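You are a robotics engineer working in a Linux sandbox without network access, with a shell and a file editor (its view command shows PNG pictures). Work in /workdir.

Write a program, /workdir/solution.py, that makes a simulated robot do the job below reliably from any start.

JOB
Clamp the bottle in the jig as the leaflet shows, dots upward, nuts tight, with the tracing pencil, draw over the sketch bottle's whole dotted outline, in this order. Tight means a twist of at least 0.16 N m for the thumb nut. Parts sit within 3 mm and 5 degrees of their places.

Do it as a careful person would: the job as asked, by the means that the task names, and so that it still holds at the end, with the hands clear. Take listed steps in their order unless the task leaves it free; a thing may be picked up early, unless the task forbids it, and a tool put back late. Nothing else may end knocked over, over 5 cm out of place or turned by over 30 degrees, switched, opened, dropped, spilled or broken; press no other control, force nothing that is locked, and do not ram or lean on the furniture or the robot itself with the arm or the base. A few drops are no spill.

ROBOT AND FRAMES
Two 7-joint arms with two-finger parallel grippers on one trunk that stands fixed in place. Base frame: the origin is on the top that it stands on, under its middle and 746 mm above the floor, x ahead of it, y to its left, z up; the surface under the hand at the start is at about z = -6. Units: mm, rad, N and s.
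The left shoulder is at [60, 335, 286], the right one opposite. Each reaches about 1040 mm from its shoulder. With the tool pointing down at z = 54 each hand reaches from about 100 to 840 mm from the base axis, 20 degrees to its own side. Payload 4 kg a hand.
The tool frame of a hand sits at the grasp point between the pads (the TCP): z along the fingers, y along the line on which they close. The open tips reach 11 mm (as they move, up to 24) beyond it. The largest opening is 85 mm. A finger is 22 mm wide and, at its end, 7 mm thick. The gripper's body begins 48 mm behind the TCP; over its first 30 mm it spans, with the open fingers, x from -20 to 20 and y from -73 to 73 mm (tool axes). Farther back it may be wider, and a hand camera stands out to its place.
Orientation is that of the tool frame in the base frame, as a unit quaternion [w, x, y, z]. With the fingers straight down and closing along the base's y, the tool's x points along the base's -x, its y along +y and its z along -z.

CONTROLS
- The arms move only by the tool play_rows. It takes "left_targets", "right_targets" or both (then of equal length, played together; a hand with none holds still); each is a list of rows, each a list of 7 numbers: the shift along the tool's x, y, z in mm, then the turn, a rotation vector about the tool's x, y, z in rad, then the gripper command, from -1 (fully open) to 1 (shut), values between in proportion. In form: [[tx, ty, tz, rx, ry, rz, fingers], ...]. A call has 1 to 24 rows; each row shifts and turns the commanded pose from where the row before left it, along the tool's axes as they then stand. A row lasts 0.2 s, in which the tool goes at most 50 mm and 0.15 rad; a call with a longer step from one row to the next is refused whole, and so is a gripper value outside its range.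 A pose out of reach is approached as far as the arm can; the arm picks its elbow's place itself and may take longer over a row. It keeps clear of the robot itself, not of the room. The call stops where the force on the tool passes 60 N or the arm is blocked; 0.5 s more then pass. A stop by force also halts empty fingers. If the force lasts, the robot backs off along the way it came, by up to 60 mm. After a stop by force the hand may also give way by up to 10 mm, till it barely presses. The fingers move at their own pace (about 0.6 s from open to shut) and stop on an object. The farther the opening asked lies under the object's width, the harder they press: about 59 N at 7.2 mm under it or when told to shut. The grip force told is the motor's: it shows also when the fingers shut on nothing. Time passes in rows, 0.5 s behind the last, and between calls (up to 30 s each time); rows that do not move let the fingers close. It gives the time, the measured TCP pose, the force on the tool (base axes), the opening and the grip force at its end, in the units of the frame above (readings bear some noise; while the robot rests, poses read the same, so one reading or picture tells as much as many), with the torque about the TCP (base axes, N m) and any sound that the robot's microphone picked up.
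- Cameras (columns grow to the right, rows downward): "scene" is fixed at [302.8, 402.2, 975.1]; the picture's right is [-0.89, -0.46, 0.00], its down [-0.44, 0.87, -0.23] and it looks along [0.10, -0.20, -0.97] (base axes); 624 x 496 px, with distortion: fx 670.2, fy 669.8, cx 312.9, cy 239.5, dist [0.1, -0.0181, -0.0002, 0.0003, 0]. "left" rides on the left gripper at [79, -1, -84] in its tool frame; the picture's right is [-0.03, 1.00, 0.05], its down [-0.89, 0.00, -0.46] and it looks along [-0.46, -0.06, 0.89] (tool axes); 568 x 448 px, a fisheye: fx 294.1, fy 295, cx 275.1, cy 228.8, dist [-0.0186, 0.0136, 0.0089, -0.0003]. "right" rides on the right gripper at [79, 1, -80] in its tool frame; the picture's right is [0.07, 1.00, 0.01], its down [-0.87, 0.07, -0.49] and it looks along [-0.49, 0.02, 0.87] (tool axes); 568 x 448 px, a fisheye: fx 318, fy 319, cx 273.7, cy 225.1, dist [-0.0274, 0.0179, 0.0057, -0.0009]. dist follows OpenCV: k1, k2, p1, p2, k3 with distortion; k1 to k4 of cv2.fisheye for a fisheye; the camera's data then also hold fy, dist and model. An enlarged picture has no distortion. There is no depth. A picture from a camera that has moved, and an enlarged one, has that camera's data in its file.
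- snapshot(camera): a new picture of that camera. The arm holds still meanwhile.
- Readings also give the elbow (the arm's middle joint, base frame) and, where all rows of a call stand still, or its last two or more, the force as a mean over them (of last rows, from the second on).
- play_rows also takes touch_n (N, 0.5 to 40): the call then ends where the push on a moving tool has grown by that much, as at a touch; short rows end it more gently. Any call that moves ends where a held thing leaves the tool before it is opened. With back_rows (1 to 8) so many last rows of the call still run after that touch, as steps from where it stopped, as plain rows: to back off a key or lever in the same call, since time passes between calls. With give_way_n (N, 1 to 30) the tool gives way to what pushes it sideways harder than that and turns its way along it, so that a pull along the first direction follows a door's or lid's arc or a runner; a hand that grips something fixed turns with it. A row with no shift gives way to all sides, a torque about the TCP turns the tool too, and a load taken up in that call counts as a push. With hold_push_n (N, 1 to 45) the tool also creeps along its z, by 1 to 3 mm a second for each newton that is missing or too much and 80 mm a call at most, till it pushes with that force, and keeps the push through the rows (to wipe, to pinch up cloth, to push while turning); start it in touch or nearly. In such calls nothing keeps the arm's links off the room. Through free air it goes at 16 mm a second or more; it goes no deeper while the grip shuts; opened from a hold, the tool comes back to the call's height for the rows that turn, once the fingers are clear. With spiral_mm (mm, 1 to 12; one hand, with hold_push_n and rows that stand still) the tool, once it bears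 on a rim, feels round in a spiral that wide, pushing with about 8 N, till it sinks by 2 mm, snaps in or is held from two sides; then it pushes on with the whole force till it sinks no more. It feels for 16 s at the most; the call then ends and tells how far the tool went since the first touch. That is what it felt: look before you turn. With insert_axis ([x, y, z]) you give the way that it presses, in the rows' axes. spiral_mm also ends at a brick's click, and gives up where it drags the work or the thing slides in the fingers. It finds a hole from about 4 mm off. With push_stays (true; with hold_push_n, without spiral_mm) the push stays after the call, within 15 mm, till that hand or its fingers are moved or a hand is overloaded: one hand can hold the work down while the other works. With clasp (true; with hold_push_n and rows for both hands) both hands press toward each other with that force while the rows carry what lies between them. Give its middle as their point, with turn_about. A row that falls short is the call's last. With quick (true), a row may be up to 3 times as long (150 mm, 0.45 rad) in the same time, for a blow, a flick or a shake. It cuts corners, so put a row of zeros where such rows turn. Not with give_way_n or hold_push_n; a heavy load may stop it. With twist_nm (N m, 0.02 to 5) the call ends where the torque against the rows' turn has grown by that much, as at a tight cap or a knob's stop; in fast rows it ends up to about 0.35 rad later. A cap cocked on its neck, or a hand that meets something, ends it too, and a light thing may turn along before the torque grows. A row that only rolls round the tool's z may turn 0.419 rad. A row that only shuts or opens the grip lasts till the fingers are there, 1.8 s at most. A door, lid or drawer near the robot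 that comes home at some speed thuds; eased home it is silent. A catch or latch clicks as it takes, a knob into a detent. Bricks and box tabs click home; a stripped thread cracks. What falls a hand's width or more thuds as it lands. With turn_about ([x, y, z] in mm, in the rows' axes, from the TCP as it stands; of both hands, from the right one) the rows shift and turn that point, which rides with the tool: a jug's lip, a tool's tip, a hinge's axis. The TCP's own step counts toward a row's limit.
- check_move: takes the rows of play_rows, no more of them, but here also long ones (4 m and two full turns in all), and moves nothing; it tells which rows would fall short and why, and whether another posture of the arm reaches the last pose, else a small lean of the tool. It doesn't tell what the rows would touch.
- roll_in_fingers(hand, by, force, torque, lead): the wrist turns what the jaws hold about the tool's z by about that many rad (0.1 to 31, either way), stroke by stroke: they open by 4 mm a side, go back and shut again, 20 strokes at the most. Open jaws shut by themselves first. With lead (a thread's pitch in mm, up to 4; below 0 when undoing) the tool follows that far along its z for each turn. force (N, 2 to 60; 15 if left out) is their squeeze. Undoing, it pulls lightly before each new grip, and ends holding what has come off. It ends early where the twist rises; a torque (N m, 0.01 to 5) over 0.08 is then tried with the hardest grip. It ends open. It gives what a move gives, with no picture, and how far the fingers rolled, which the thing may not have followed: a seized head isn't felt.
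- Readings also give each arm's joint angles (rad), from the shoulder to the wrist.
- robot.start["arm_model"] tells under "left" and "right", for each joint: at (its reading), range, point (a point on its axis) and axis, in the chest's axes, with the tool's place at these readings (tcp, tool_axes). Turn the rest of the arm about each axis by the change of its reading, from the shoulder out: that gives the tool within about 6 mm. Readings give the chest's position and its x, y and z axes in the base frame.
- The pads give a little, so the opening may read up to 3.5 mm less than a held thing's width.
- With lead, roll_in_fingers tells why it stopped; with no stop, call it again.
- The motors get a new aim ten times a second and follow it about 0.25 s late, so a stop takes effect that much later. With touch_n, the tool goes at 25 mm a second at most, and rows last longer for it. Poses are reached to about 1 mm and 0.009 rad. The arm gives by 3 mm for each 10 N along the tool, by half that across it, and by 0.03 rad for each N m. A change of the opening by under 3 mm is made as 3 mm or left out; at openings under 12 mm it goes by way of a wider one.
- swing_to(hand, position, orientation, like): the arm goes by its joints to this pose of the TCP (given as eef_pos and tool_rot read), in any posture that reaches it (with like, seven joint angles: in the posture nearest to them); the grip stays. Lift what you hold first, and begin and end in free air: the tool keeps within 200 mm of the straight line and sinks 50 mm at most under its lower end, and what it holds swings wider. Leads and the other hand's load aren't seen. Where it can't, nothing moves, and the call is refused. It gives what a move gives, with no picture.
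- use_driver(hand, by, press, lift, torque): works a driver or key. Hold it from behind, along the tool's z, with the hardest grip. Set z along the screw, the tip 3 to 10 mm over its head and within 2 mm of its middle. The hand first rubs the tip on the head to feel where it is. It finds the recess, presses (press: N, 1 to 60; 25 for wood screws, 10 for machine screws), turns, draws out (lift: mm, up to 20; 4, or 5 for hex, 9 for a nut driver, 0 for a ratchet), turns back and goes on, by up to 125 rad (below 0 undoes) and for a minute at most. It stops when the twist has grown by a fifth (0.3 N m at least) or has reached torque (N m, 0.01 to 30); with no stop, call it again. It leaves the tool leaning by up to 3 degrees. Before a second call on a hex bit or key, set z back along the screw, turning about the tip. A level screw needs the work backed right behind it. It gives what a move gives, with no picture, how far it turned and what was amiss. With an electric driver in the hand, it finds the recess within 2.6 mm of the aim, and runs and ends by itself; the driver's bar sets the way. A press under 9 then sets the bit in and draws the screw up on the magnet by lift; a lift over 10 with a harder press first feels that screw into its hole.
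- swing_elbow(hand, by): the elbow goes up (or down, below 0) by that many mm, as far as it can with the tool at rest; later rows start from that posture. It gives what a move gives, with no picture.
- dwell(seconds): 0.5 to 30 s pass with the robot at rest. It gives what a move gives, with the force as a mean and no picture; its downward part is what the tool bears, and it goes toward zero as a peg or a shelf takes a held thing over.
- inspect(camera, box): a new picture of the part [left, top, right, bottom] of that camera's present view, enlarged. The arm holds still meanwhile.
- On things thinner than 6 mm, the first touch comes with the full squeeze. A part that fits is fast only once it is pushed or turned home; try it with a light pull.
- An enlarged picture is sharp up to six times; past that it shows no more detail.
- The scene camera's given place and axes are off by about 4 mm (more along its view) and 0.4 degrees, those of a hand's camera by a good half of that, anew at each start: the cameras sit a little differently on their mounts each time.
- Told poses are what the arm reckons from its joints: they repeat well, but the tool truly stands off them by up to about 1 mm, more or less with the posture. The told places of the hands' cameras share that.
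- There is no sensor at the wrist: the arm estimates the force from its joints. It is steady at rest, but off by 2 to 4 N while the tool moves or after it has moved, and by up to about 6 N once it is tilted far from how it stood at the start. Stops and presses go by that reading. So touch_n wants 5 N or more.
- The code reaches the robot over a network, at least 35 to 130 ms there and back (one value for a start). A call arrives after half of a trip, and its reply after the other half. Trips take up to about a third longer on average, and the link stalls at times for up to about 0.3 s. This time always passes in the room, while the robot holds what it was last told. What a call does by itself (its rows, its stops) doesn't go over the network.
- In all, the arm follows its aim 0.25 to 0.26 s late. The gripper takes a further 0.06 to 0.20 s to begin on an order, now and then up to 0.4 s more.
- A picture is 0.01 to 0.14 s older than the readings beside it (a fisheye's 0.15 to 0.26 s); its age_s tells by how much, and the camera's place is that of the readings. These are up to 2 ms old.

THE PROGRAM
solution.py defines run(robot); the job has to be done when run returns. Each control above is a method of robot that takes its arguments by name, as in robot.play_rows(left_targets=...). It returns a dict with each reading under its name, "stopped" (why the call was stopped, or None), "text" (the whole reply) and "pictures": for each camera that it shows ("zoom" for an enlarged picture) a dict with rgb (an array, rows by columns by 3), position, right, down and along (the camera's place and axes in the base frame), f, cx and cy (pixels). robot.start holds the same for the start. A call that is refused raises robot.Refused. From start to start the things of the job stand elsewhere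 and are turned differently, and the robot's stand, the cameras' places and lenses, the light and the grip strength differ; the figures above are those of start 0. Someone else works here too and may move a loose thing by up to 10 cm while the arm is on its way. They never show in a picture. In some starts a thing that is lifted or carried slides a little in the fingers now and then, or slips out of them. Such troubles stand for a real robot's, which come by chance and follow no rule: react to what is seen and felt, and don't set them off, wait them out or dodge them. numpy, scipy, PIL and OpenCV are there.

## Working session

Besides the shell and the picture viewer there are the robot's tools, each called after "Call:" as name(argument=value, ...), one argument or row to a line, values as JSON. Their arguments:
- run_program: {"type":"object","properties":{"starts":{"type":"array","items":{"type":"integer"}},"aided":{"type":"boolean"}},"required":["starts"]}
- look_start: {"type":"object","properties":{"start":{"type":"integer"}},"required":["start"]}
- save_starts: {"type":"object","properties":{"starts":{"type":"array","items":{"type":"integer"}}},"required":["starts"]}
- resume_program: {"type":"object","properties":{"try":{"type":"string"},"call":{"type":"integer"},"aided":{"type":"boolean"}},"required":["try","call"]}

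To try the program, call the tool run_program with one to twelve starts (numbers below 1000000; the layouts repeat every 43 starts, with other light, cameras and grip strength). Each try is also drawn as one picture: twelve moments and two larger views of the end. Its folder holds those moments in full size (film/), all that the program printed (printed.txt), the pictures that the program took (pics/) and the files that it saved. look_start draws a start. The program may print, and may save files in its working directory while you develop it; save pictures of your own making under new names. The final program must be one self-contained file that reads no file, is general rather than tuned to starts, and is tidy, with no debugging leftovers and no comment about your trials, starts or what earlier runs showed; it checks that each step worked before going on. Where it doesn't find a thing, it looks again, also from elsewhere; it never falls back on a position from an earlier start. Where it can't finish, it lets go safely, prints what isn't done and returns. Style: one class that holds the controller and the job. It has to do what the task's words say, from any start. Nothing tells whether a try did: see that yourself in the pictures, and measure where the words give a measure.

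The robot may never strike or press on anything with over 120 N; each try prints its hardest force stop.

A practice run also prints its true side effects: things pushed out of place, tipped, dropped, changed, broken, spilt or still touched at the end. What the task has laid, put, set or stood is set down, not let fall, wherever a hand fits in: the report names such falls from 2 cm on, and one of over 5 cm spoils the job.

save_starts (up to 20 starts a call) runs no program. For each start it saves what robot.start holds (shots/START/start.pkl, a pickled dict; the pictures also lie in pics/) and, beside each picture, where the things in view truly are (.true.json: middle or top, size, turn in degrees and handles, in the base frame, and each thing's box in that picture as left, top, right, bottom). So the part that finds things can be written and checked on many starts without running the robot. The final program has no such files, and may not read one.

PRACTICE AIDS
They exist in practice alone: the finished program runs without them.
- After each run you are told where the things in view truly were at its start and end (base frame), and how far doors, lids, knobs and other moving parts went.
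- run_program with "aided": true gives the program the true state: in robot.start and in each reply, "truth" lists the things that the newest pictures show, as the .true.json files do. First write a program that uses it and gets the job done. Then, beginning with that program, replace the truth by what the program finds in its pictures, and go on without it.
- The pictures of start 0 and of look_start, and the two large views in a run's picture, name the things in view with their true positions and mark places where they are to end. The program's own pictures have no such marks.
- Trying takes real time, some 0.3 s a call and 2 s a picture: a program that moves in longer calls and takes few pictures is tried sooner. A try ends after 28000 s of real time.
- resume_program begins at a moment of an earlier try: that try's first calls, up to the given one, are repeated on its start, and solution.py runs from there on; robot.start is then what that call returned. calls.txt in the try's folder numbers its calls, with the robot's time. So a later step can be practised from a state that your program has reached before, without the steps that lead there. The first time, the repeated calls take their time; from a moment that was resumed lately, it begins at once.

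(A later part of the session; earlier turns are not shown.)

```bash
cd /workdir; cat src/i_job.py
```

```text
    # ------------------------------------------------------------ taking and setting down

    def settle(self, hand, goal, within=0.3):
        """Moves to a goal close by. The joints stick in very small moves, so it backs off before each correction."""
        for _ in range(5):
            self.move(hand, goal, 12)
            self.rest()
            if norm((goal - self.tool(hand))[:3, 3] * [1, 1, 0.4]) < within:
                return
            self.move(hand, shift(1.2, 1.2, 2) @ goal)
        self.move(hand, goal)

    def wriggle(self, hand, width, force=8.0):
        """Presses the held thing down in a small spiral till it slips on."""
        self.play(hand, [[0.0] * 6 + [self.grips[hand]]] * 2, hold_push_n=force, spiral_mm=width,
                  insert_axis=[float(v) for v in -self.tool(hand)[2, :3]])
        self.aims[hand] = self.tool(hand)

    def feel(self, hand, goal, force=10.0):
        """Moves slowly toward a goal till something is touched; gives how far above the goal the tool ends."""
        self.move(hand, goal, 4, touch_n=force)
        return self.tool(hand)[2, 3] - goal[2, 3]

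    def rise(self, hand, height, step=15.0):
        self.move(hand, within_reach(self.arms[hand], shift(z=height) @ self.aims[hand], 4), step)

    def grasp(self, name, plan):
        """Shuts the fingers on a thing as planned, unless it turns out to have moved; tells which."""
        hand, grip, width = plan["hand"], plan["grip"], plan["width"]
        self.set_fingers(hand, width + plan["gape"])
        self.travel(hand, within_reach(self.arms[hand], drawn_back(self.poses[name] @ grip)))
        if not self.watch(hand, name):
            return False
        goal = self.poses[name] @ grip
        for pose in (goal @ shift(z=-45), goal):
            if self.move(hand, pose, 4, touch_n=10) and gap(self.tool(hand), pose)[0] > 3.5:
                self.move(hand, self.tool(hand) @ shift(z=-50), 10)
                raise Trouble(f"something is in the way of the {name}")
        self.settle(hand, goal, 0.35 if name in NUTS else 0.8)
        self.set_fingers(hand, 0)
        self.rest()
        if abs(self.opening(hand) - width) > 3:
            self.set_fingers(hand, width + plan["gape"])
            self.rise(hand, 60)
            raise Trouble(f"the fingers missed the {name}")
        return True

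    def take(self, name, plan):
        hand = plan["hand"]
        if self.grasp(name, plan):
            self.held[hand] = name, inverse(self.tool(hand)) @ self.poses.pop(name)
            self.rise(hand, 45 if name in HOLDERS else 25, 6)
            self.check_hold(hand)

    def fetch(self, name, planner):
        """Gets a thing into a hand in a grip that the planner can use, by way of other places if need be; gives the plan."""
        for _ in range(14):
            if name in self.lost:
                self.search(name)
            hand, plan = self.holder(name), planner()
            if hand and "hand" in plan:
                return plan
            if "hand" not in plan:
                plan = self.plan_relay(name)
                self.note("relay", name, plan["merit"], plan.get("place", np.eye(4))[:3, 2:].T.ravel())
            self.note("plan", name, plan["merit"], plan.get("hand"), plan.get("gape"))
            if "hand" not in plan:
                self.shift_jig(planner)
            elif not hand:
                self.take(name, plan)
            elif name == PENCIL:
                self.put_pencil_back()
            else:
                self.set_down(hand, plan["place"])
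        raise Trouble(f"the {name} couldn't be picked up")

    def set_down(self, hand, place):
        self.travel(hand, shift(z=25) @ place @ inverse(self.held[hand][1]))
        self.fit_in_hand(hand, 0)
        self.feel(hand, shift(z=-12) @ place @ inverse(self.held[hand][1]), 6)
        self.let_go(hand)

    def shift_jig(self, planner):
        """Slides the jig by its end stop a little way out of a tight spot, if possible to where the planner finds a way."""
        def ease(pose):
            ends = carried(pose, grid((STUD_X, STOP_X), (-HOLE_OFFSET, HOLE_OFFSET), [0]))[:, :2]
            spans = cdist(ends, [(0, 0), *[arm["shoulder"][:2] for arm in self.arms.values()]])
            return min(spans.min(), 1000 - spans[:, 1:].min(1).max(), 1200 - spans.max())

        start, around = self.poses[JIG], self.kit_spheres(without=[JIG, *self.fitted])
        places = [start @ flat_pose(*spot, yaw) for spot in circle(0 * Z, 42, 12)[:, :3] for yaw in (0, -0.2, 0.2, -0.4, 0.4)]
        places = [place for place in sorted(places, key=ease, reverse=True) if solid_clearance(SHAPES[JIG]["solids"], place, around) > 8]
        plans = (self.plan(JIG, start, SHAPES[JIG]["grips"], [place], touched=self.fitted) for place in places)
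        chosen = None
        for plan in itertools.islice((plan for plan in plans if "hand" in plan), 8):
            self.move_record(JIG, plan["place"])
            works = "hand" in planner()
            self.move_record(JIG, start)
            if works or chosen is None and ease(plan["place"]) > ease(start) + 15 and ease(start) < 250:
                chosen = plan
            if works:
                break
        if chosen is None:
            raise Trouble("there is no room for the hands")
        self.note("shift", JIG, ease(start), works)
        if self.grasp(JIG, chosen):
            hand = chosen["hand"]
            self.move(hand, chosen["place"] @ chosen["grip"], 3, 0.03, pressing=True)
            self.move_record(JIG, at_height(level(self.tool(hand) @ inverse(chosen["grip"])), self.table))
            self.set_fingers(hand, chosen["width"] + chosen["gape"])
            self.rise(hand, 70)
            self.measure_jig()

    def let_go(self, hand, clear=60.0):
        self.check_hold(hand)
        name, in_hand = self.held.pop(hand)
        self.poses[name] = self.tool(hand) @ in_hand
        self.set_fingers(hand, self.opening(hand) + 10)
        self.rise(hand, clear, 10)

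    def holding_at(self, hand, seat):
        """The tool pose that brings the held thing to a pose in the jig's frame."""
        return self.poses[JIG] @ seat @ inverse(self.held[hand][1])

    def bring_over(self, hand, seat, height, details=()):
        """Measures the jig and the held thing, and brings that to the height above the table, over its seat."""
        over, bottom = at_height(seat, height), SHAPES[self.held[hand][0]]["skin"][:, 2].min()
        for _ in range(3):
            tool = self.holding_at(hand, at_height(seat, max(height + 35, STUD_TOP + 15 - bottom)))
            rooms = partial(self.rooms, hand, kit=self.kit_spheres(), neighbour=self.other_arm(hand)[:1])
            lookouts = [within_reach(self.arms[hand], tool @ shift(y=y)) for y in (-40, 40, -20, 20, 0)]
            self.travel(hand, max(lookouts, key=lambda pose: min(12, *rooms(pose)) - self.doubt(hand, pose, 10)))
            if self.watch(hand, JIG, details):
                break
        else:
            raise Trouble("the jig base isn't at rest")
        self.fit_in_hand(hand)
        above = self.holding_at(hand, over)
        self.move(hand, within_reach(self.arms[hand], at_height(above, self.aims[hand][2, 3] - 10)), 20)
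        self.feel(hand, shift(z=8) @ above)
        self.fit_in_hand(hand)
        self.settle(hand, self.holding_at(hand, over))

    # ------------------------------------------------------------ building the jig

    def mount(self, name):
        """Sets a chock, the bottle, the clamp bar or a nut in its place."""
        if name in self.fitted:
            return
        if name in self.lost and self.is_seated(self.measure_jig(), name):
            return
        plan = self.fetch(name, partial(self.plan_seat, name))
        hand, seat = plan["hand"], inverse(self.poses[JIG]) @ plan["place"]
        entry = {BELLY_CHOCK: PEG_TOP, BOTTLE: BOTTLE_IN_JIG + 22}.get(name, STUD_TOP)
        sides = [NUT_SIDES[name]] if name in NUTS else [] if name == BOTTLE else [-1, 1]
        for _ in range(3):
            self.bring_over(hand, seat, entry + 4, [(seat[0, 3], side * HOLE_OFFSET, z) for side in sides for z in (entry - 16, entry)])
            if self.lower(hand, self.holding_at(hand, seat)):
                break
            self.move(hand, self.holding_at(hand, at_height(seat, entry + 15)), 4, touch_n=25)
        else:
            raise Trouble(f"the {name} doesn't go into its place")
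        if name == BOTTLE:
            self.rise(hand, 1.5)
            self.move(hand, nudged(self.aims[hand], self.poses[JIG], [3, 0, 0, 0, 0, 0]), 1, pressing=True, touch_n=15)
        self.let_go(hand, 85)
        self.lost[name] = self.poses[name]
        if not (self.watch(hand, JIG) and self.is_seated(hand, name) or self.is_seated(self.measure_jig(), name)):
            raise Trouble(f"the {name} doesn't sit in its place")

    def is_seated(self, hand, name):
        """Looks whether a part sits in its place in the jig, and notes it as fitted or as lost."""
        seat = self.poses[name] = self.seats(name)[0][0]
        if name in NUTS:
            height = self.nut_height(hand, name)
            seated = height is not None and height < THREAD_TOP - NUT_IN_JIG + 3.5
        else:
            seated = self.sight(hand, name, tilt=0.03) and np.less(gap(seat, self.poses[name]), (7 if name == BOTTLE else 2.7, 0.07)).all()
        if seated:
            self.fitted.append(name)
        del (self.lost if seated else self.poses)[name]
        return seated

    def lower(self, hand, goal):
        """Lowers the held thing onto its seat, easing it over edges that catch; tells whether it got there."""
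        left, before = self.feel(hand, shift(z=-3) @ goal, 8) - 3, np.inf
        self.check_hold(hand)
        while 3.5 < left < before - 2:
            self.wriggle(hand, 1.5)
            self.check_hold(hand)
            left, before = (self.tool(hand) - goal)[2, 3], left
        self.note("left", left, self.force(hand))
        return left <= 3.5

    def press_on(self, hand, goal):
        """Feels for the work with shut fingers, and presses straight down on it; tells whether it was there."""
        idle = self.force(hand)
        if self.feel(hand, shift(z=-6) @ goal, 8) >= 10:
            return False
        for _ in range(4):
            lack = HOLDING_PUSH * Z + idle - self.force(hand)
            self.move(hand, shift(*-lack.clip(-12, 12) * [0.1, 0.1, 0.35]) @ self.aims[hand], 3, pressing=True)
        return (self.force(hand) - idle)[2] > HOLDING_PUSH / 2

    def grip_bottle(self, hand, goal, width):
        if self.move(hand, goal, 4, touch_n=10):
            return False
        self.settle(hand, goal)
        self.set_fingers(hand, 0)
        self.move(hand, shift(z=-1.5) @ self.aims[hand], pressing=True)
        return abs(self.opening(hand) - width) < 5

    @contextmanager
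    def holding(self, hand, holds):
        """Holds the work meanwhile: the base is so light that it turns with a nut, and the bottle follows the pencil."""
        for effort, (_, hold, width) in [*itertools.product([60], holds), *itertools.product([400], holds[:6])]:
            goal, opening = self.poses[JIG] @ hold, width and width + 12
            if abs(self.opening(hand) - opening) > 2:
                self.set_fingers(hand, opening)
            start, way = self.aims[hand], self.route(hand, drawn_back(goal), effort=effort)
            if not way:
                continue
            self.drive(hand, way)
            try:
                self.move(hand, near_hold(goal, width), 10, touch_n=10)
                if self.grip_bottle(hand, goal, width) if width else self.press_on(hand, goal):
                    self.note("hold", self.force(hand), (self.tool(hand) - goal)[:3, 3], self.opening(hand))
                    yield
                    return
            finally:
                if width:
                    self.set_fingers(hand, opening)
                self.move(hand, near_hold(goal, width), 4)
                self.drive(hand, [*straight(self.aims[hand], way[-1], 15), *way[-2::-1], start])
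        raise Trouble("the work can't be held still")

    def twist(self, hand):
        """The last joint's angle, and the torque about the upright that the arm reads there."""
        return self.joints(hand)[6], self.reading[hand + "_torque"][2]

    def reach_nut(self, hand, name, stroke):
        goal = self.poses[JIG] @ stroke[0]
        self.set_fingers(hand, 36)
        if any(self.feel(hand, shift(z=height) @ goal) > 3 for height in (22, 0)):
            raise Trouble(f"something is in the way of the {name}")
        self.settle(hand, goal)

    def grip_nut(self, hand, name, first, opening):
        self.set_fingers(hand, 36)
        self.move(hand, first)
        self.straighten(hand, 130)
        self.set_fingers(hand, opening)
        if abs(self.opening(hand) - SHAPES[name]["width"]) > 2.5:
            raise Trouble(f"the {name} isn't between the fingers")

    def run_down(self, hand, name, stroke):
        """Turns a loose nut down most of its thread, or till it resists twice in a row."""
        first, last = self.poses[JIG] @ stroke[0], shift(z=-0.8) @ self.poses[JIG] @ stroke[-1]
        stops = 0
        while self.free_turn[name] > gap(first, last)[1] and stops < 2:
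            self.grip_nut(hand, name, first, 19)
            stops = stops + 1 if self.move(hand, last, pressing=True, twist_nm=0.7) else 0
            self.free_turn[name] -= gap(first, self.tool(hand))[1]
        self.note("run down", self.free_turn[name], stops)
        self.set_fingers(hand, 36)

    def tighten(self, hand, name, stroke):
        """Turns a nut in small steps till it resists well over TIGHT.

        The arm's torque reading depends on the wrist's angle, so a stroke with open fingers gives its zero.
        """
        first = self.poses[JIG] @ stroke[0]
        steps = straight(first, self.poses[JIG] @ stroke[-1], 30, 0.101)
        idle, twists = [], []
        for pose in steps:
            self.move(hand, pose)
            idle.append(self.twist(hand))
        self.note("idle", np.array(idle).T)
        while len(twists) < 200:
            self.grip_nut(hand, name, first, 0)
            for pose in steps:
                self.move(hand, pose, pressing=True)
                angle, torque = self.twist(hand)
                twists.append(torque - np.interp(angle, *np.transpose(sorted(idle))))
                for count, share in ((4, 1.8), (12, 1.25)):
                    if len(twists) >= count and np.mean(twists[-count:]) > share * TIGHT:
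                        self.note("twists", np.array(twists))
                        self.note("tight", np.mean(twists[-count:]))
                        return
        self.note("twists", np.array(twists))
        raise Trouble(f"the {name} doesn't come tight")

    def screw(self, name):
        """Runs a nut down its stud and tightens it."""
        plan = self.plan_screwing(name)
        if "hand" not in plan:
            self.shift_jig(partial(self.plan_screwing, name))
            raise Trouble(f"there is no room to turn the {name}")
        hand, stroke = plan["hand"], plan["poses"]
        self.note("screw", hand, plan["merit"], len(stroke), plan["holds"][0][1][:3, 3])
        self.set_fingers(hand, 44)
        self.travel(hand, within_reach(self.arms[hand], shift(z=75) @ self.poses[JIG] @ stroke[0]))
        self.make_way(other(hand), swept(self.arms[hand], [self.poses[JIG] @ pose for pose in stroke]), 70)
        if not self.watch(hand, JIG):
            raise Trouble("the jig has moved")
        self.reach_nut(hand, name, stroke)
        self.move(hand, self.poses[JIG] @ stroke[len(stroke) // 2])
        self.straighten(hand, 30)
        with self.holding(other(hand), plan["holds"]):
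            try:
                self.run_down(hand, name, stroke)
                self.tighten(hand, name, stroke[2:7] if len(stroke) > 5 else stroke)
            finally:
                self.set_fingers(hand, 36)
                self.rise(hand, 20)
                self.move(hand, shift(z=20) @ self.poses[JIG] @ stroke[len(stroke) // 2])
        self.rise(hand, 55)
        if self.free_turn[name] > 2 * np.pi and (self.nut_height(hand, name) or 0) > 4:
            raise Trouble(f"the {name} binds before it is down")
```

```bash
cd /workdir; cat src/j_draw.py src/k_steps.py src/z_run.py
```

```text
    # ------------------------------------------------------------ the bottle's dots

    def dots_view(self, hand):
        corners = on_bottle(np.array(list(itertools.product((-3, 64), (-28, 0, 28)))))
        view = self.enlarge(hand, carried(self.poses[BOTTLE], corners), 5)
        if view is None:
            raise Trouble("the bottle is out of sight")
        self.note("skin", view["file"])
        return view

    def study_bottle(self):
        """Measures the bottle in the jig, with its frame turned to the dots; gives their spots, or None if not all show."""
        for _ in range(3):
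            self.poses[BOTTLE] = self.poses[JIG] @ shift(z=BOTTLE_IN_JIG)
            hand = self.look_down_on(carried(self.poses[BOTTLE], (25, 0, BELLY_RADIUS)))
            if self.watch(hand, JIG) and self.sight(hand, BOTTLE):
                break
        else:
            raise Trouble("the bottle isn't seen in the jig")
        skin = unrolled(self.dots_view(hand), self.poses[BOTTLE])
        self.keep_skin(skin)
        spots = blue_dots(skin)
        dots = closed_loop(spots) if 5 < len(spots) < 120 else spots[:0]
        around = dots[:, 1].mean() if len(dots) > 5 else 2 * BELLY_RADIUS
        self.poses[BOTTLE] = self.poses[BOTTLE] @ turn(-around / BELLY_RADIUS * X)
        self.note("bottle", len(dots), self.bottle_offsets()[0].round(1), np.degrees(self.bottle_offsets()[1]).round(1))
        whole = len(dots) > 30 and norm(dots - np.roll(dots, 1, 0)).max() < 10
        return dots - [0, around] if whole else None

    def bottle_offsets(self):
        """How far the bottle lies short of the end stop, and how far its dots are turned from the top."""
        pose = inverse(self.poses[JIG]) @ self.poses[BOTTLE]
        return STOP_X - BOTTLE_BODY[-1][0] - pose[0, 3], rotation_vector(pose)[0]

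    def align_bottle(self, short=1.2, askew=0.04):
        """Turns the dots up and slides the bottle to the end stop, unless it lies that well; gives the dots' spots."""
        for _ in range(14):
            dots = self.study_bottle()
            offset, roll = self.bottle_offsets()
            if dots is not None and offset < short and abs(roll) < askew:
                return dots
            short, askew = min(short + 0.3, 2.5), min(askew + 0.01, 0.075)
            self.turn_bottle(offset + 1.2, -roll)
        raise Trouble("the bottle doesn't lie with its dots upward")

    def turn_bottle(self, slide, roll):
        around, first, options = self.kit_spheres(without=[JIG, *self.fitted]), level(self.poses[BOTTLE]), []
        for hand, (cost, grip, _), most in itertools.product(HANDS, SHAPES[BOTTLE]["grips"], (0.8, 0.4, 0.2)):
            last = first @ shift(x=slide) @ turn(np.clip(roll, -most, most) * X)
            if abs(grip[0, 3] - 12) < 5 and abs((last @ grip)[2, 1]) < 0.42:
                margin = min(self.approach_margin(hand, pose @ grip, 66, around, 60) for pose in (first, last))
                cost += 3 * (hand != self.busy) + 50 * max(0, abs(roll) - most) + 1000 * (margin < 0)
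                options.append((margin - cost - self.doubt(hand, first @ grip), hand, first @ grip, last @ grip))
        merit, hand, start, goal = max(options, key=lambda option: option[0])
        if merit < -500:
            raise Trouble("the bottle is out of reach")
        self.set_fingers(hand, 66)
        self.travel(hand, shift(z=60) @ start)
        if self.feel(hand, start) > 3:
            raise Trouble("something is in the way of the bottle")
        self.settle(hand, start)
        self.set_fingers(hand, SHAPES[BOTTLE]["width"] - 3)
        self.move(hand, goal, 2, 0.04, pressing=True, touch_n=15)
        self.set_fingers(hand, 66)
        self.rise(hand, 60, 10)

    # ------------------------------------------------------------ drawing

    def tip(self, hand):
        """Where the pencil's tip is, in the bottle's frame."""
        return (inverse(self.poses[BOTTLE]) @ self.tool(hand) @ self.held[hand][1])[:3, 3]

    def tip_to(self, hand, point):
        """The tool pose that brings the pencil's tip to a point in the bottle's frame."""
        now = (self.aims[hand] @ self.held[hand][1])[:3, 3]
        return shift(*(carried(self.poses[BOTTLE], point) - now)) @ self.aims[hand]

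    def find_tip(self, hand, point):
        """Holds the pencil before a point of the bottle, and notes how it has swivelled in the fingers."""
        in_hand, eye = self.held[hand][1], self.mounts[hand][:3, 3]
        self.move(hand, self.tip_to(hand, point) @ shift(*18 * unit(eye - in_hand[:3, 3])), 15)
        self.rest()
        self.check_hold(hand)
        view = self.enlarge(hand, (self.tool(hand) @ in_hand)[:3, 3], 11)
        pixel = lead_tip(view, view["tool"] @ in_hand)
        self.note("tip", view["file"], pixel)
        if pixel is None:
            raise Trouble("the pencil's tip isn't seen")
        pivot = carried(in_hand, PENCIL_PIVOT * Z)
        axes = pivot - eye - np.outer(np.arange(140, 210, 0.1), sight_lines(view, pixel) @ view["tool"][:3, :3])
        swivel = np.cross(in_hand[:3, 2], unit(axes[np.abs(norm(axes) - PENCIL_PIVOT).argmin()]))
        self.held[hand] = PENCIL, nudged(in_hand, shift(*pivot), np.append(0 * Z, swivel))

    def register(self, hand, dots):
        """Finds from pictures where the dots and the pencil's tip are; gives how far off they were."""
        bottle, tip = self.poses[BOTTLE], self.held[hand][1][:3, 3]
        ends = on_bottle(np.array([(dots[:, 0].min(), 0), (dots[:, 0].max(), 0)]))
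        self.find_tip(hand, ends[(carried(bottle, ends) @ self.aims[hand][:3, 0]).argmin()])
        pose = follow_dots(self.dots_view(hand), bottle, dots)
        if pose is None:
            raise Trouble("the dots aren't where they were")
        self.poses[BOTTLE] = pose
        change = carried(pose - bottle, ends) - self.aims[hand][:3, :3] @ (self.held[hand][1][:3, 3] - tip)
        self.note("register", change.ravel(), self.held[hand][1][:3, 3], np.multiply(self.bottle_offsets(), [1, 57.3]))
        return norm(change[:, :2]).max()

    def touch_down(self, hand, spot, height):
        """Lowers the pencil onto a spot, from a height that covers all doubt; gives the force read in the air.

        The touch also tells how far the tip is from the camera.
        """
        outward = outward_at(spot)
        self.move(hand, self.tip_to(hand, on_bottle(spot) + (height + 3) * outward), 15)
        self.move(hand, self.tip_to(hand, on_bottle(spot) + height * outward))
        up, forces = self.poses[BOTTLE][:3, :3] @ outward, [self.force(hand)]
        for _ in range(int(5 * height + 8)):
            self.move(hand, shift(*-0.4 * up) @ self.aims[hand], pressing=True)
            self.check_hold(hand)
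            forces.append(self.force(hand))
            idle = np.median(forces[-10:-2] or forces[:1], axis=0)
            if min((forces[-2:] - idle) @ up) > 1.6:
                self.note("touch", np.round(forces @ up, 1), skin_height(self.tip(hand)).round(1))
                sight = unit((self.held[hand][1] - self.mounts[hand])[:3, 3])
                deeper = skin_height(self.tip(hand)) / -(up @ self.aims[hand][:3, :3] @ sight)
                self.held[hand] = PENCIL, shift(*deeper * sight) @ self.held[hand][1]
                return idle
        raise Trouble("the pencil doesn't touch the bottle")

    def trace(self, hand, path):
        """Draws along a path of close spots till it ends or the tip sticks; gives the spots on which the tip has rested.

        The arm is springy and the tip drags behind its aim, so each step pulls the tip toward a spot a little ahead.
        """
        bottle, idle = self.poses[BOTTLE], self.touch_down(hand, path[0], 2.0)
        axis = (inverse(bottle) @ self.aims[hand] @ self.held[hand][1])[:3, 2]
        give = SIDE_GIVE * np.eye(3) + (END_GIVE - SIDE_GIVE) * np.outer(axis, axis)
        push, drag, felt, left, marks = 0.8 * PENCIL_PUSH, 0.6 * PENCIL_PUSH, [PENCIL_PUSH], [np.inf] * 4, []
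        while True:
            tip = self.tip(hand)
            marks += [spot_under(tip)] if np.mean(felt[-2:]) > 0.7 else []
            path = path[norm(path[:30] - spot_under(tip)).argmin():]
            left.append(len(path))
            if len(path) <= 9 or left[-5] - len(path) < 4 or felt[-1] > 15 or norm(tip - on_bottle(path[0])) > 3:
                break
            outward = outward_at(path[8])
            goal = on_bottle(path[8]) + skin_height(tip) * outward
            onward = unit(goal - tip)
            if self.move(hand, self.tip_to(hand, goal + give @ (drag * onward - push * outward)), 1.2, pressing=True):
                break
            felt.append((self.force(hand) - idle) @ bottle[:3, :3] @ outward)
            push = np.clip(push + 0.35 * np.clip(PENCIL_PUSH - felt[-1], -3, 3), 0, 9)
            drag = np.clip(drag + 0.4 * (goal - self.tip(hand)) @ onward / SIDE_GIVE, 0, 6)
        self.note("trace", len(path), skin_height(tip).round(1), np.round(felt, 1), norm(np.diff(marks, axis=0)).round(1))
        self.move(hand, self.tip_to(hand, self.tip(hand) + 5 * outward_at(path[0])))
        self.rise(hand, 12)
        return marks

    def trace_outline(self, hand, dots):
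        """Goes over the outline, once the bottle lies still, and again wherever the marks are sparse.

        A stroke counts only if neither the pencil nor the bottle has shifted meanwhile. On the bottle's sides the
        round tip bears with its inner flank, so the strokes are spread a little.
        """
        loop = evenly(dots * [1, 1.025], 0.25)
        self.register(hand, dots)
        self.touch_down(hand, loop[loop[:, 0].argmin()], 6)
        self.rise(hand, 16)
        for _ in range(6):
            if self.register(hand, dots) < 0.6:
                break
            self.rest(12)
        rounds = [(0.6, 1), (0.6, 1), (1.5, 1), (1.5, -1), (1.7, -1), (1.7, 1), (2.0, -1)]
        for (within, sense), stroke in itertools.product(rounds, downhill_strokes(loop)):
            stroke, step = stroke[::sense], sense * np.sign(stroke[1] - stroke[0])
            due = stroke[cdist(loop[stroke % len(loop)], self.marks).min(1, initial=np.inf) > within]
            if len(due):
                marks = self.trace(hand, loop[np.arange(due[0] - 4 * step, due[-1] + 11 * step, step) % len(loop)])
                if self.register(hand, dots) < 1.6:
                    self.marks = np.vstack([self.marks, marks])
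                self.note("marks", within, sense, len(due), cdist(marks, loop).min(1).max().round(1), (cdist(loop, self.marks).min(1, initial=9) > 1.5).sum())
        if cdist(loop, self.marks).min(1, initial=np.inf).max() > 2.0:
            raise Trouble("a part of the outline isn't drawn over")

    def plan_pencil(self):
        """The best way to draw with the pencil, and to take it for that."""
        best = dict(merit=-np.inf)
        for hand in [self.holder(PENCIL)] if self.holder(PENCIL) else HANDS:
            plan = self.plan_seat(PENCIL, hands=[hand])
            if plan["merit"] > best["merit"]:
                drawing = self.plan_drawing(hand, plan["grip"])
                best = max(best, {**plan, **drawing, "merit": plan["merit"] + drawing["merit"] - 30}, key=lambda option: option["merit"])
        return best

    def draw(self):
        """Traces the dotted outline with the pencil, while the other hand keeps the bottle from rolling."""
        self.put_pencil_back()
        dots = self.align_bottle()
        plan = self.fetch(PENCIL, self.plan_pencil)
        hand = plan["hand"]
        self.note("draw", hand, plan["merit"], plan["poses"][0][:3, 2], plan["holds"][0][1][:3, 2], plan["holds"][0][1][:3, 3], plan["holds"][0][2])
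        self.make_way(other(hand), swept(self.arms[hand], [self.poses[JIG] @ pose for pose in plan["poses"]]))
        self.travel(hand, self.poses[JIG] @ plan["poses"][-1])
        if not self.watch(hand, JIG):
            raise Trouble("the jig has moved")
        with self.holding(other(hand), plan["holds"]):
            try:
                self.trace_outline(hand, dots)
            except Trouble:
                if hand in self.held:
                    self.rise(hand, 16)
                    self.register(hand, dots)
                raise
            finally:
                self.rise(hand, 15, 8)
                self.move(hand, self.poses[JIG] @ plan["poses"][-1], 10)

    def look_at_tip(self, hand):
        plan = self.plan(PENCIL, None, [], *self.seats(PENCIL), [JIG, *self.fitted])
        if "hand" in plan:
            self.travel(hand, shift(z=35) @ plan["place"] @ plan["grip"])
            self.find_tip(hand, on_bottle(np.array([33.0, 0.0])))

    def put_pencil_back(self):
        """Stands the pencil in its block, wherever it is."""
        for _ in range(8):
            if PENCIL in self.lost:
                self.search(PENCIL)
            if self.riders(PENCIL):
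                return
            hand, plan = self.holder(PENCIL), self.plan_relay(PENCIL)
            if "hand" not in plan:
                break
            if not hand:
                self.take(PENCIL, plan)
                continue
            seat = inverse(self.poses[PENCIL_BLOCK]) @ plan["place"] @ plan["grip"]
            self.travel(hand, within_reach(self.arms[hand], shift(z=65) @ self.poses[PENCIL_BLOCK] @ seat))
            if self.watch(hand, PENCIL_BLOCK):
                goal = self.poses[PENCIL_BLOCK] @ seat
                self.feel(hand, shift(z=39) @ goal, 6)
                self.settle(hand, shift(z=39) @ goal)
                if self.feel(hand, goal, 6) < 14:
                    self.let_go(hand, 85)
                    self.watch(hand, PENCIL)
                else:
                    self.rise(hand, 45)
                    self.look_at_tip(hand)
        raise Trouble("the pencil doesn't go into its block")

    # ------------------------------------------------------------ the whole job

    def recover(self):
        """After trouble, notes what has left the fingers and gets both hands up into free air."""
        self.rest(1.5)
        for hand in HANDS:
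            with suppress(Trouble):
                self.check_hold(hand)
            self.aims[hand] = self.tool(hand)
            low = self.table + 150 - self.aims[hand][2, 3]
            if low > 0:
                self.rise(hand, low, 8)
            self.unwind(hand)

    def attempt(self, step, tries=8):
        """Carries a step out, trying other ways after trouble; gives the last trouble if none worked."""
        self.spoilt.clear()
        for _ in range(tries):
            try:
                step()
                return None
            except (Trouble, self.robot.Refused) as trouble:
                reason = str(trouble)
                self.note("TROUBLE", reason)
            if self.busy:
                self.spoilt.append((self.busy, self.last_goal))
            self.recover()
        return reason

    def steps(self):
        yield "finding the kit", self.survey
        for name in (BELLY_CHOCK, NECK_CHOCK, BOTTLE, BAR, *NUTS):
            yield f"fitting the {name}", partial(self.mount, name)
            if name == BOTTLE:
                yield "turning the dots upward", self.align_bottle
        for name in NUTS:
            yield f"tightening the {name}", partial(self.screw, name)
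        yield "tracing the outline", self.draw
        yield "putting the pencil back", self.put_pencil_back
        yield "checking the bottle", partial(self.align_bottle, 2.5, 0.07)

    def put_away(self):
        """Sets down whatever the hands hold."""
        for hand, (name, _) in list(self.held.items()):
            if name == PENCIL and len(self.spoilt) < 2:
                self.put_pencil_back()
                continue
            pose = resting(name, rotation_vector(self.tool(hand) @ self.held[hand][1]))
            places = [flat_pose(*spot, self.table, yaw) @ pose for spot in self.free_spots(name) for yaw in np.arange(8) * np.pi / 4]
            plan = self.plan(name, None, [], places)
            if "hand" in plan:
                self.set_down(hand, plan["place"])

    def stand_clear(self):
        for hand in HANDS:
            if self.tool(hand)[2, 3] < self.table + 220:
                self.travel(hand, within_reach(self.arms[hand], at_height(self.aims[hand], self.table + 240)))

    def run(self):
        steps = list(self.steps())
        for index, (_, step) in enumerate(steps):
            reason = self.attempt(step)
            if reason:
                self.attempt(self.put_away)
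                print(f"Stopped, as {reason}. Not done: " + ", ".join(title for title, _ in steps[index:]) + ".")
                break
        else:
            print("The bottle is clamped, its outline is traced and the pencil is back in its block.")
        self.attempt(self.stand_clear, 2)


def run(robot):
    SketchingJob(robot).run()
```

```bash
cd /workdir; cat src/b_shapes.py; cat dev/x_job.py dev/exp_head.py
```

```text
# ---------------------------------------------------------------- shapes of the kit and of the hand
# A shape has sampled edges, round surfaces whose silhouette depends on the eye, and convex solids.
# Its frame lies under its middle, with x along its length.

JIG, BELLY_CHOCK, NECK_CHOCK, BAR = "jig base", "belly chock", "neck chock", "clamp bar"
BOTTLE, REST, PENCIL, PENCIL_BLOCK = "sketch bottle", "bottle rest", "tracing pencil", "pencil block"
NUTS, LEAFLET = ("first thumb nut", "second thumb nut"), "leaflet"
NUT_SIDES = dict(zip(NUTS, (1, -1)))
KIT = (JIG, BOTTLE, PENCIL, BAR, NECK_CHOCK, BELLY_CHOCK, *NUTS)
ROUND = (*NUTS, PENCIL, PENCIL_BLOCK)
HOLDERS = {BOTTLE: REST, PENCIL: PENCIL_BLOCK}
# The ranges of log(red / green), log(green / blue) and log(brightness / the table's brightness).
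TINTS = {
    JIG: [(-0.2, 0.25), (-0.2, 0.3), (-1.4, -0.05)],
    BOTTLE: [(-0.15, 0.27), (-0.15, 0.3), (-0.05, 1.2)],
    PENCIL: [(-3.0, -0.25), (-0.5, 0.6), (-1.4, 0.5)],
    BAR: [(0.5, 2.5), (-0.7, 1.2), (-0.45, 1.0)],
    NECK_CHOCK: [(0.15, 0.72), (0.0, 0.8), (-1.5, -0.15)],
    BELLY_CHOCK: [(0.08, 0.52), (0.17, 0.8), (-0.45, 0.8)],
    PENCIL_BLOCK: [(-0.1, 0.65), (0.1, 1.2), (-0.7, 0.8)],
    **dict.fromkeys(NUTS, [(0.0, 0.62), (0.45, 3.0), (-0.7, 0.9)]),
}

HOLE_OFFSET = 37.0
PLATE_END, PLATE_SIDE, PLATE_TOP, PEG_TOP, STUD_TOP = 115.0, 60.0, 20.0, 42.2, 100.2
PEG_X, STUD_X, STOP_X = 44.0, -65.0, 83.5
NUT_HEIGHT, BLOCK_HEIGHT, PENCIL_IN_BLOCK, BOTTLE_IN_REST = 14.0, 46.0, 12.0, 38.5
BOTTLE_IN_JIG, BAR_IN_JIG, NUT_IN_JIG, THREAD_TOP = 60.5, 60.5, 84.3, 90.5
LEAD, TIGHT, HOLDING_PUSH, PENCIL_PIVOT = 1.0, 0.16, 22.0, 58.0
TUCKED, HANDY = (170.0, 450.0), (380.0, 0.0)
# The bottle's frame lies on its axis, with x toward its bottom and z toward the dots.
BOTTLE_NECK = [(-82.7, 0), (-82.7, 14.1), (-80.7, 14.8), (-76, 14.4), (-50, 14.9)]
BOTTLE_BODY = [(-50, 14.9), (-47, 17.7), (-42.5, 19.1), (-5, 23.9), (10, 26.2), (20, 26.2), (32, 25.9), (58, 25.9),
               (68, 26.2), (74, 25.9), (78.5, 24.5), (81.5, 19), (82, 14), (82, 0)]
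FACETS, FACET_PHASE = 24, 0.34
# Spots in the jig's frame on which a hand may press, and the farthest points that the pencil's tip goes to.
BOTTLE_SPOTS = [(75, 0, 86.3), (-28, 0, 81.5)]
PLATE_SPOTS = [(x, y, PLATE_TOP) for x in (92, -18, -96) for y in (-45, 45)]
DRAWING_BOUNDS = [(0, 0, 85), (63, 0, 85), (42, -22, 76), (42, 22, 76), (20, 0, 115)]
PAD_LENGTH, PAD_WIDTH, PAD_THICKNESS = 37.5, 22.0, 7.0
HAND_CORNERS = [(x, side * y, z) for x, y, z in ((102, 17, -76), (20, 70, -66), (-20, 70, -66)) for side in (-1, 1)]


def hull(points):
    return np.unique(ConvexHull(np.asarray(points, float)).equations.round(5), axis=0)


def segment(a, b, spacing=1.5):
    a, b = np.asarray(a, float), np.asarray(b, float)
    count = int(np.clip(norm(b - a) / spacing, 2, 60))
    inset = min(1.5 / norm(b - a), 0.3)
    points = a + np.outer(np.linspace(inset, 1 - inset, count), b - a)
    return np.hstack([points, np.tile(unit(b - a), (count, 1))])


def circle(centre, radius, count):
    angles = np.linspace(0, 2 * np.pi, count, endpoint=False)
    out = np.outer(np.cos(angles), X) + np.outer(np.sin(angles), Y)
    return np.hstack([centre + radius * out, np.cross(Z, out)])


def prism(profile, near, far, pieces=None, spacing=1.5):
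    """A polygon in x and z, drawn out along y; pieces are its convex parts."""
    edges = []
    for (x0, z0), (x1, z1) in zip(profile, profile[1:] + profile[:1]):
        edges += [segment((x0, y, z0), (x1, y, z1), spacing) for y in (near, far)]
        edges.append(segment((x0, near, z0), (x0, far, z0), spacing))
    solids = [hull([(x, y, z) for x, z in piece for y in (near, far)]) for piece in pieces or [profile]]
    return dict(edges=edges, solids=solids)


def block(x0, x1, y0, y1, z0, z1, spacing=1.5):
    return prism([(x0, z0), (x1, z0), (x1, z1), (x0, z1)], y0, y1, spacing=spacing)


def lathe(frame, profile, spacing=1.5):
    """A round body along the z of frame; profile lists heights and radii, from bottom to top."""
    heights, radii = np.transpose(profile)
    at = np.arange(heights[0] + spacing / 2, heights[-1], spacing)
    slope = (np.interp(at + 0.1, heights, radii) - np.interp(at - 0.1, heights, radii)) / 0.2
    creases = []
    for below, (height, radius), above in zip(profile, profile[1:], profile[2:]):
        ring = circle(height * Z, radius, max(12, int(2 * np.pi * radius / spacing)))
        out = np.cross(ring[:, 3:], Z)
        normals = [(height - below[0]) * out - (radius - below[1]) * Z, (above[0] - height) * out - (above[1] - radius) * Z]
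        creases.append(np.stack([carried(frame, ring[:, :3]), *[v @ frame[:3, :3].T for v in (ring[:, 3:], *normals)]], 1))
    skin = np.vstack([circle(h * Z, r, 12)[:, :3] for h, r in profile])
    return dict(rounds=[(frame, at, np.interp(at, heights, radii), slope)], creases=creases,
                solids=[hull(carried(frame, skin))], skin=[carried(frame, skin)])


def rims(*circles):
    return dict(edges=[circle(*c) for c in circles])


def assemble(*pieces, radius=50.0, vague=0.25):
    """One shape of several pieces; vague is how closely, in mm, real edges follow it."""
    def joined(key):
        return [item for piece in pieces for item in piece.get(key, [])]

    edges = np.vstack([np.zeros((0, 6)), *joined("edges")])
    return dict(edges=edges, creases=np.vstack([np.zeros((0, 4, 3)), *joined("creases")]), rounds=joined("rounds"),
                solids=joined("solids"), skin=np.vstack([edges[::3, :3], *joined("skin")]), radius=radius, vague=vague)


def notched_block(width, height, mouth, depth, bore, notch_up):
    """A chock or the clamp bar: a block with a V notch and a hole at each end."""
    floor, level = mouth - depth, height - depth
    half = [(46, 0), (46, height), (mouth, height), (floor, level)]
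    profile = half + [(-x, z) for x, z in reversed(half)]
    pieces = [[(-46, 0), (46, 0), (46, level), (-46, level)], half + [(floor, 0)],
              [(-x, z) for x, z in half + [(floor, 0)]]]
    if not notch_up:
        profile, *pieces = [[(x, height - z) for x, z in p] for p in (profile, *pieces)]
    holes = rims(*[((x, 0, z), bore / 2, 30) for x in (-HOLE_OFFSET, HOLE_OFFSET) for z in (0, height)])
    pinches = [(axis, size, (x, 0, height / 2)) for axis, size in ((Y, width), (Z, height)) for x in (-35, 35)]
    return dict(assemble(prism(profile, -width / 2, width / 2, pieces), holes), pinches=pinches)


def pin_pair(x, top, radius):
    """The pegs or the studs, as pieces."""
    profile = [(PLATE_TOP, radius), (top - 2, radius), (top, 0.68 * radius), (top, 0)]
    return [lathe(shift(x, y), profile, (top - PLATE_TOP) / 30) for y in (-HOLE_OFFSET, HOLE_OFFSET)] + [
        rims(*[((x, y, z), r, 20) for y in (-HOLE_OFFSET, HOLE_OFFSET) for z, r in profile[::2]])]


def jig_shape():
    return assemble(block(-PLATE_END, PLATE_END, -PLATE_SIDE, PLATE_SIDE, 4, PLATE_TOP - 0.8, 4),
                    block(STOP_X, 95.5, -20, 20, PLATE_TOP, 55.7),
                    *pin_pair(PEG_X, PEG_TOP, 4), *pin_pair(STUD_X, STUD_TOP, 3), radius=130.0)


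def tip_reach(opening):
    """How far the finger tips reach beyond the TCP."""
    return np.sqrt(57.15 ** 2 - (opening / 2 - 5.2) ** 2) - 32.7


def tip_corners(opening):
    side = opening / 2 + PAD_THICKNESS
    return grid((-PAD_WIDTH / 2, PAD_WIDTH / 2), (-side, side), [tip_reach(opening)])


@lru_cache(maxsize=None)
def hand_solids(opening):
    """Convex parts of the hand in the tool frame: pads, fingers, links and palm, then what lies behind the lens."""
    tip, pad = tip_reach(opening), opening / 2

    def part(x0, x1, section):
        return hull([(x, y, z) for x in (x0, x1) for y, z in section])

    def pair(half, section):
        return [part(-half, half, [(side * y, z) for y, z in section]) for side in (-1, 1)]

    def box(y0, y1, z0, z1):
        return list(itertools.product((y0, y1), (z0, z1)))

    return (pair(PAD_WIDTH / 2, box(pad, pad + PAD_THICKNESS, tip - PAD_LENGTH, tip))
            + pair(8, box(pad + PAD_THICKNESS, pad + 14.5, tip - 42, tip - 6))
            + pair(20, [(pad + 1, tip - 40), (pad + 8, tip - 37.5), (pad + 30, tip - 45), (pad + 34, tip - 53),
                        (70, tip - 92), (68, tip - 106), (35, -100), (6, -82)])
            + [part(-20, 20, [(-22, -48), (22, -48), (-43, -80), (43, -80)]),
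               part(-38, 38, box(-43, 43, -160, -78)), part(-62, 0, box(-21, 21, -128, -86)),
               part(40, 102, box(-17, 17, -125, -76)), part(0, 82, box(-46, 46, -180, -136)),
               part(-44, 44, box(-44, 44, -350, -160))])


def pressing_holds(spots):
    """Ways to press on the spots with shut fingers. A hold is a cost, a tool pose in the jig's frame and a width."""
    holds = []
    for spot, lean, toward, spin in itertools.product(spots, (0, 0.4, 0.75, 1.05), np.arange(12) * np.pi / 6, np.arange(4) * np.pi / 2):
        tool = turn(toward * Z) @ turn(lean * Y) @ pointing_down(0, 0, 0, spin)
        corners = carried(tool, tip_corners(0))
        if (lean or not spin) and spot[1] * tool[1, 2] < 14:
            holds.append((12 * lean ** 2, shift(*spot - corners[corners[:, 2] < corners[:, 2].min() + 1].mean(0)) @ tool, 0))
    return holds


def gripping_holds():
    """Ways to grip the bottle at either end of its outline, with the pads flat on its facets."""
    holds = []
    for x, lean, facet, spin in itertools.product((72, 0, -15), np.arange(0.15, 1.3, 0.15), range(-3, 3), (0, np.pi)):
        roll = (facet + FACET_PHASE) * 2 * np.pi / FACETS
        tool = (shift(x, 0, BOTTLE_IN_JIG) @ turn(roll * X) @ turn(np.sign(x - 30) * lean * Y)
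                @ pointing_down(0, 0, tip_reach(2 * BELLY_RADIUS) - 12, spin))
        holds.append((6 * lean ** 2 + 15 * roll ** 2, tool, 2 * np.interp(x, *np.transpose(BOTTLE_BODY))))
    return holds


def pads_shape(front=10.0, tip=9.0, length=35.0, inner=44.8, outer=49.95):
    """The light strips on the open pads that the hand's camera looks at."""
    edges = []
    for y0, y1 in ((inner, outer), (-inner, -outer)):
        edges += [segment((front, y, tip - length), (front, y, tip - 6), 1.0) for y in (y0, y1)]
        edges += [segment((front, y0, z), (front, y1, z), 0.4) for z in (tip - length, tip)]
    return assemble(dict(edges=edges), vague=0.15)


def pencil_shape(low=34.5, high=73.0, end=110.5, sleeve=8.4, body=3.8, cone=16.0):
    """Its frame lies at its tip, with z along it."""
    return assemble(lathe(np.eye(4), [(0, 0), (0, 0.5), (cone, body), (low, body)], 1.0),
                    lathe(np.eye(4), [(low, body), (low, sleeve), (high, sleeve), (high, body)], 1.0),
                    lathe(np.eye(4), [(high, body), (end, body), (113, 0)], 1.0), radius=60.0, vague=0.4)


def pencil_block_shape():
    """The hole in the block, and the room that the block takes however it is turned."""
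    room = [circle(z * Z, radius, 40)[:, :3] for z, radius in ((0, 35), (BLOCK_HEIGHT, 35), (BLOCK_HEIGHT, 20))]
    core = hull(np.vstack(room[:2]) * [0.7, 0.7, 1])
    return assemble(rims((BLOCK_HEIGHT * Z, 4.9, 60)), dict(skin=room, solids=[core]), radius=35.0)


def rest_shape():
    """The bottle's rest, in the frame of the bottle that lies in it."""
    return assemble(block(-84, 66, -36, 36, -BOTTLE_IN_REST, -33), block(-76, -58, -36, 36, -33, -5),
                    block(36, 60, -36, 36, -33, -12))


def leaflet_shape():
    """The most room that the leaflet and its prop take; the frame lies at the middle of its foot, y pointing back."""
    slices = [segment((x, 0, 0), (x, 145, 290), 5) for x in np.linspace(-232, 232, 20)]
    slices += [segment((x, 145, 290), (x, 215, 0), 5) for x in (-232, 0, 232)]
    return assemble(dict(edges=[*slices, segment((-232, 145, 290), (232, 145, 290), 5)]))


def in_work_area(points):
    """Which points in the leaflet's frame lie before it or beside it."""
    return points[..., 1] < 130 * (np.abs(points[..., 0]) > 230)


def gripped(shape, width, tips, spins=2, offsets=(0,), rolls=(0,), leans=(0, 0.15, -0.15, 0.3, -0.3, 0.45, -0.45)):
    """A shape with the ways to take it: its width between the pads, and the height of the finger tips on it.

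    A grip is a cost, which is least for a plain one, a tool pose in the shape's frame and a width.
    """
    grips = []
    for lean, roll, along, spin in itertools.product(leans, rolls, offsets, range(spins)):
        pose = (turn(roll * X) @ flat_pose(along, 0, tips + 0.4 * PAD_WIDTH * abs(lean), 2 * np.pi * spin / spins)
                @ turn(lean * Y) @ pointing_down(0, 0, tip_reach(width), 0))
        grips.append((40 * np.hypot(lean, roll) + 0.25 * abs(along - offsets[0]), pose, width))
    return dict(shape, width=width, grips=sorted(grips, key=lambda grip: grip[0]))


def nut_shape():
    return assemble(lathe(np.eye(4), [(4, 11.8), (NUT_HEIGHT, 11.8)]), lathe(np.eye(4), [(0, 7), (4, 7)]),
                    rims((NUT_HEIGHT * Z, 11.6, 70), (4 * Z, 11.7, 50), (NUT_HEIGHT * Z, 3.8, 40), (0 * Z, 6.9, 40), (0 * Z, 3.8, 30)),
                    radius=12.0)


def pinched_round(shape, height):
    return dict(shape, pinches=[(axis, shape["width"], height * Z) for axis in circle(0 * Z, 1, 12)[:6, :3]])


SHAPES = {
    JIG: gripped(jig_shape(), 40, 32, offsets=(97,)),
    BELLY_CHOCK: gripped(notched_block(24, 30, 26.8, 21.7, 8.7, True), 24, 4, offsets=(0, -16, 16)),
    NECK_CHOCK: gripped(notched_block(22, 40, 21.5, 18, 6.8, True), 22, 13, offsets=(0, -16, 16)),
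    BAR: gripped(notched_block(22, 24, 21.5, 17, 7.0, False), 22, 15, offsets=(0, -16, 16)),
    BOTTLE: gripped(assemble(*[lathe(turn(np.pi / 2 * Y), part) for part in (BOTTLE_NECK, BOTTLE_BODY)],
                             radius=85.0, vague=0.4), 52, -15, offsets=(12, 0), rolls=(0, -0.2, 0.2, -0.4, 0.4)),
    PENCIL: pinched_round(gripped(pencil_shape(), 17, 44, spins=16, leans=(0, 0.15, -0.15, 0.3, 0.45)), PENCIL_PIVOT),
    **dict.fromkeys(NUTS, pinched_round(gripped(nut_shape(), 24, 3.5, spins=16), 9)),
    PENCIL_BLOCK: pencil_block_shape(),
    REST: rest_shape(),
    LEAFLET: leaflet_shape(),
}


def middle_of(shape):
    return (shape["skin"].min(0) + shape["skin"].max(0)) / 2


def depth_in(shape, points):
    """How deep points in a shape's frame lie in its solids."""
    return np.max([-(points @ faces[:, :3].T + faces[:, 3]).max(1) for faces in shape["solids"]], 0)


@lru_cache(maxsize=None)
def core(name):
    """Points well inside a thing."""
    skin = SHAPES[name]["skin"]
    points = np.random.default_rng(0).uniform(skin.min(0), skin.max(0), (600, 3))
    return points[depth_in(SHAPES[name], points) > 2.5][:40]


def resting(name, rotation):
    """The pose in which a thing, turned by a rotation vector, rests on the origin."""
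    pose = turn(rotation) @ shift(*-middle_of(SHAPES[name]))
    return shift(z=-carried(pose, SHAPES[name]["skin"])[:, 2].min()) @ pose


def stances(name, upset):
    """Poses of a thing over the origin, each with how many turns about the upright look alike.

    Upset 0 is how the thing is laid out, 1 how it may lie flat after a fall, and 2 how it may lean on something.
    """
    is_round = name in ROUND
    alike = 99 if is_round else 1 if name in (JIG, BOTTLE) else 2
    if upset == 0 or name in (JIG, PENCIL_BLOCK):
        return [(shift(z={BOTTLE: BOTTLE_IN_REST, PENCIL: PENCIL_IN_BLOCK}.get(name, 0)), alike)]
    if upset == 1:
        turns = [(0 * X, alike), (np.pi / 2 * Y, 1), (np.pi * X, alike), (np.pi / 2 * X, 1)]
        turns, heights = {BOTTLE: turns[:1], PENCIL: turns[1:2]}.get(name, turns[:3] if is_round else turns), (0, PLATE_TOP)
    else:
        pitches = np.arange(1, 12) * np.pi / 12 if is_round else np.arange(-3 if name == BOTTLE else 0, 5) * 0.25
        rolls = [0] if is_round or name == BOTTLE else np.arange(16) * np.pi / 8
        turns, heights = [(rotation_vector(turn(a * Y) @ turn(b * X)), 1) for a in pitches for b in rolls], (0, PLATE_TOP, 45)
    return [(shift(z=height) @ resting(name, rotation), count) for rotation, count in turns for height in heights]


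def turning_grips(name, pose):
    """Grips on a thing at any pose, leaning so far that the hand can turn it onto another face."""
    floor, grips = carried(pose, SHAPES[name]["skin"])[:, 2].min() + 2.5, []
    for (axis, width, point), side in itertools.product(SHAPES[name].get("pinches", []), (-1, 1)):
        closing, over = side * pose[:3, :3] @ axis, shift(*carried(pose, point))
        if abs(closing[2]) < (0.2 if name == PENCIL else 0.75):
            down = unit(closing * closing[2] - Z)
            over[:3, :3] = np.column_stack([np.cross(closing, down), closing, down])
            for lean in (0, 0.3, -0.3, 0.6, -0.6, 0.8, -0.8, 0.97, -0.97):
                tool = over @ turn(lean * Y) @ shift(z=9 - tip_reach(width))
                lift = max(0, floor - carried(tool, tip_corners(width))[:, 2].min())
                grips.append((8 + 10 * abs(closing[2]) + 6 * abs(abs(lean) - 0.8), inverse(pose) @ shift(z=lift) @ tool, width))
    return grips
class Late(Exception):pass
class Job(Noted):
    def attempt(s,step,tries=4):return super().attempt(step,tries)
    def rest(s,*a):
        if s.reading['time']>2300 and not getattr(s,'late',0):s.late=1;raise Late()
        super().rest(*a)
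    def steps(s):
        for title,step in super().steps():
            def go(title=title,step=step):
                s.note('STEP',title,round(s.reading['time']))
                if not s.spoilt and title in('fitting the belly chock','tightening the first thumb nut','tracing the outline'):save_state(s,title[:3]+'.pkl')
                step()
            yield title,go
    def recover(s):
        s.ntr=getattr(s,'ntr',0)+1
        if s.ntr<5:save_state(s,f'trouble{s.ntr}.pkl')
        super().recover()
def run(robot):
    import traceback
    robot=Spy(robot);j=Job(robot)
    try:j.run()
    except Exception:r=traceback.format_exc();robot.note('CRASH',r);print('CRASH',r[-100:])
    j.late=1;save_state(j,'end.pkl')


import sys, pickle
sys.path.insert(0, '/workdir/dev')
from spy import Spy
np.set_printoptions(precision=2, suppress=True, linewidth=200)
import lay
def layout_of(start):
    tr=start['truth']
    def key(t):return (t['name'],round(t['centre'][0]),round(t['centre'][1]))
    def score(i):
        T=lay.truth(i);return sum(any(t['name']==u['name'] and abs(np.subtract(t['centre'][:2],u['centre'][:2])).max()<3 for u in T) for t in tr)
    return max(range(43),key=score)
def true_pose(t):
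    x,y,z=t['centre'];a=np.radians(t['yaw']);n=t['name'];f=t['foot_top_z'][0]
    if n=='sketch bottle':return flat_pose(x,y,z,a-np.pi/2)
    if n in('belly chock','neck chock','clamp bar'):return flat_pose(x,y,f,a+np.pi/2)
    return flat_pose(x,y,f,a)
def set_truth(j,T):
    nuts=list(NUTS)
    for t in T:
        n=t['name'];P=true_pose(t)
        if n=='thumb nut':
            if nuts:j.poses[nuts.pop(0)]=P
        elif n=='sketching leaflet':j.poses[LEAFLET]=P@shift(0,-t['size'][1]/2)
        elif n in SHAPES and n!=REST:j.poses[n]=P
    if BOTTLE in j.poses:j.poses[REST]=j.poses[BOTTLE]
    if PENCIL in j.poses:j.poses.setdefault(PENCIL_BLOCK,j.poses[PENCIL]@shift(z=-12))
    j.table=j.poses[JIG][2,3]
def resumed(cls,robot,run):
    st=pickle.load(open(f'/workdir/runs/{run}','rb'));j=cls.__new__(cls);now=robot.start
    robot.start=st.pop('start');x=st.pop('x');vars(j).update(st);j.robot=robot;j.rest()
    j.aims={h:j.tool(h) for h in HANDS};return j,x
def save_state(j,name,x=None):
    j.rest();j.robot.note('saved',name);pickle.dump({k:v for k,v in vars(j).items() if k not in('robot',)}|{'start':j.robot.start,'x':x},open(name,'wb'))
class Noted(SketchingJob):
    def note(s,*a):s.robot.note(*a)
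    def keep_skin(s,skin):
        s.nskin=getattr(s,'nskin',0)+1;cv2.imwrite(f'skin{s.nskin}.png',(skin[...,::-1]*200).clip(0,255).astype(np.uint8))
class Aided(Noted):
    def search(s,name):
        s.rest(2);s.robot.snapshot(camera='scene');T=list(s.robot.truth);s.robot.snapshot(camera=s.busy);T+=s.robot.truth
        c=[true_pose(t) for t in T if t['name'] in name];s.note('search',name,len(c))
        s.move_record(name,min(c,key=lambda P:norm(P[:3,3]-s.poses[name][:3,3])))
```

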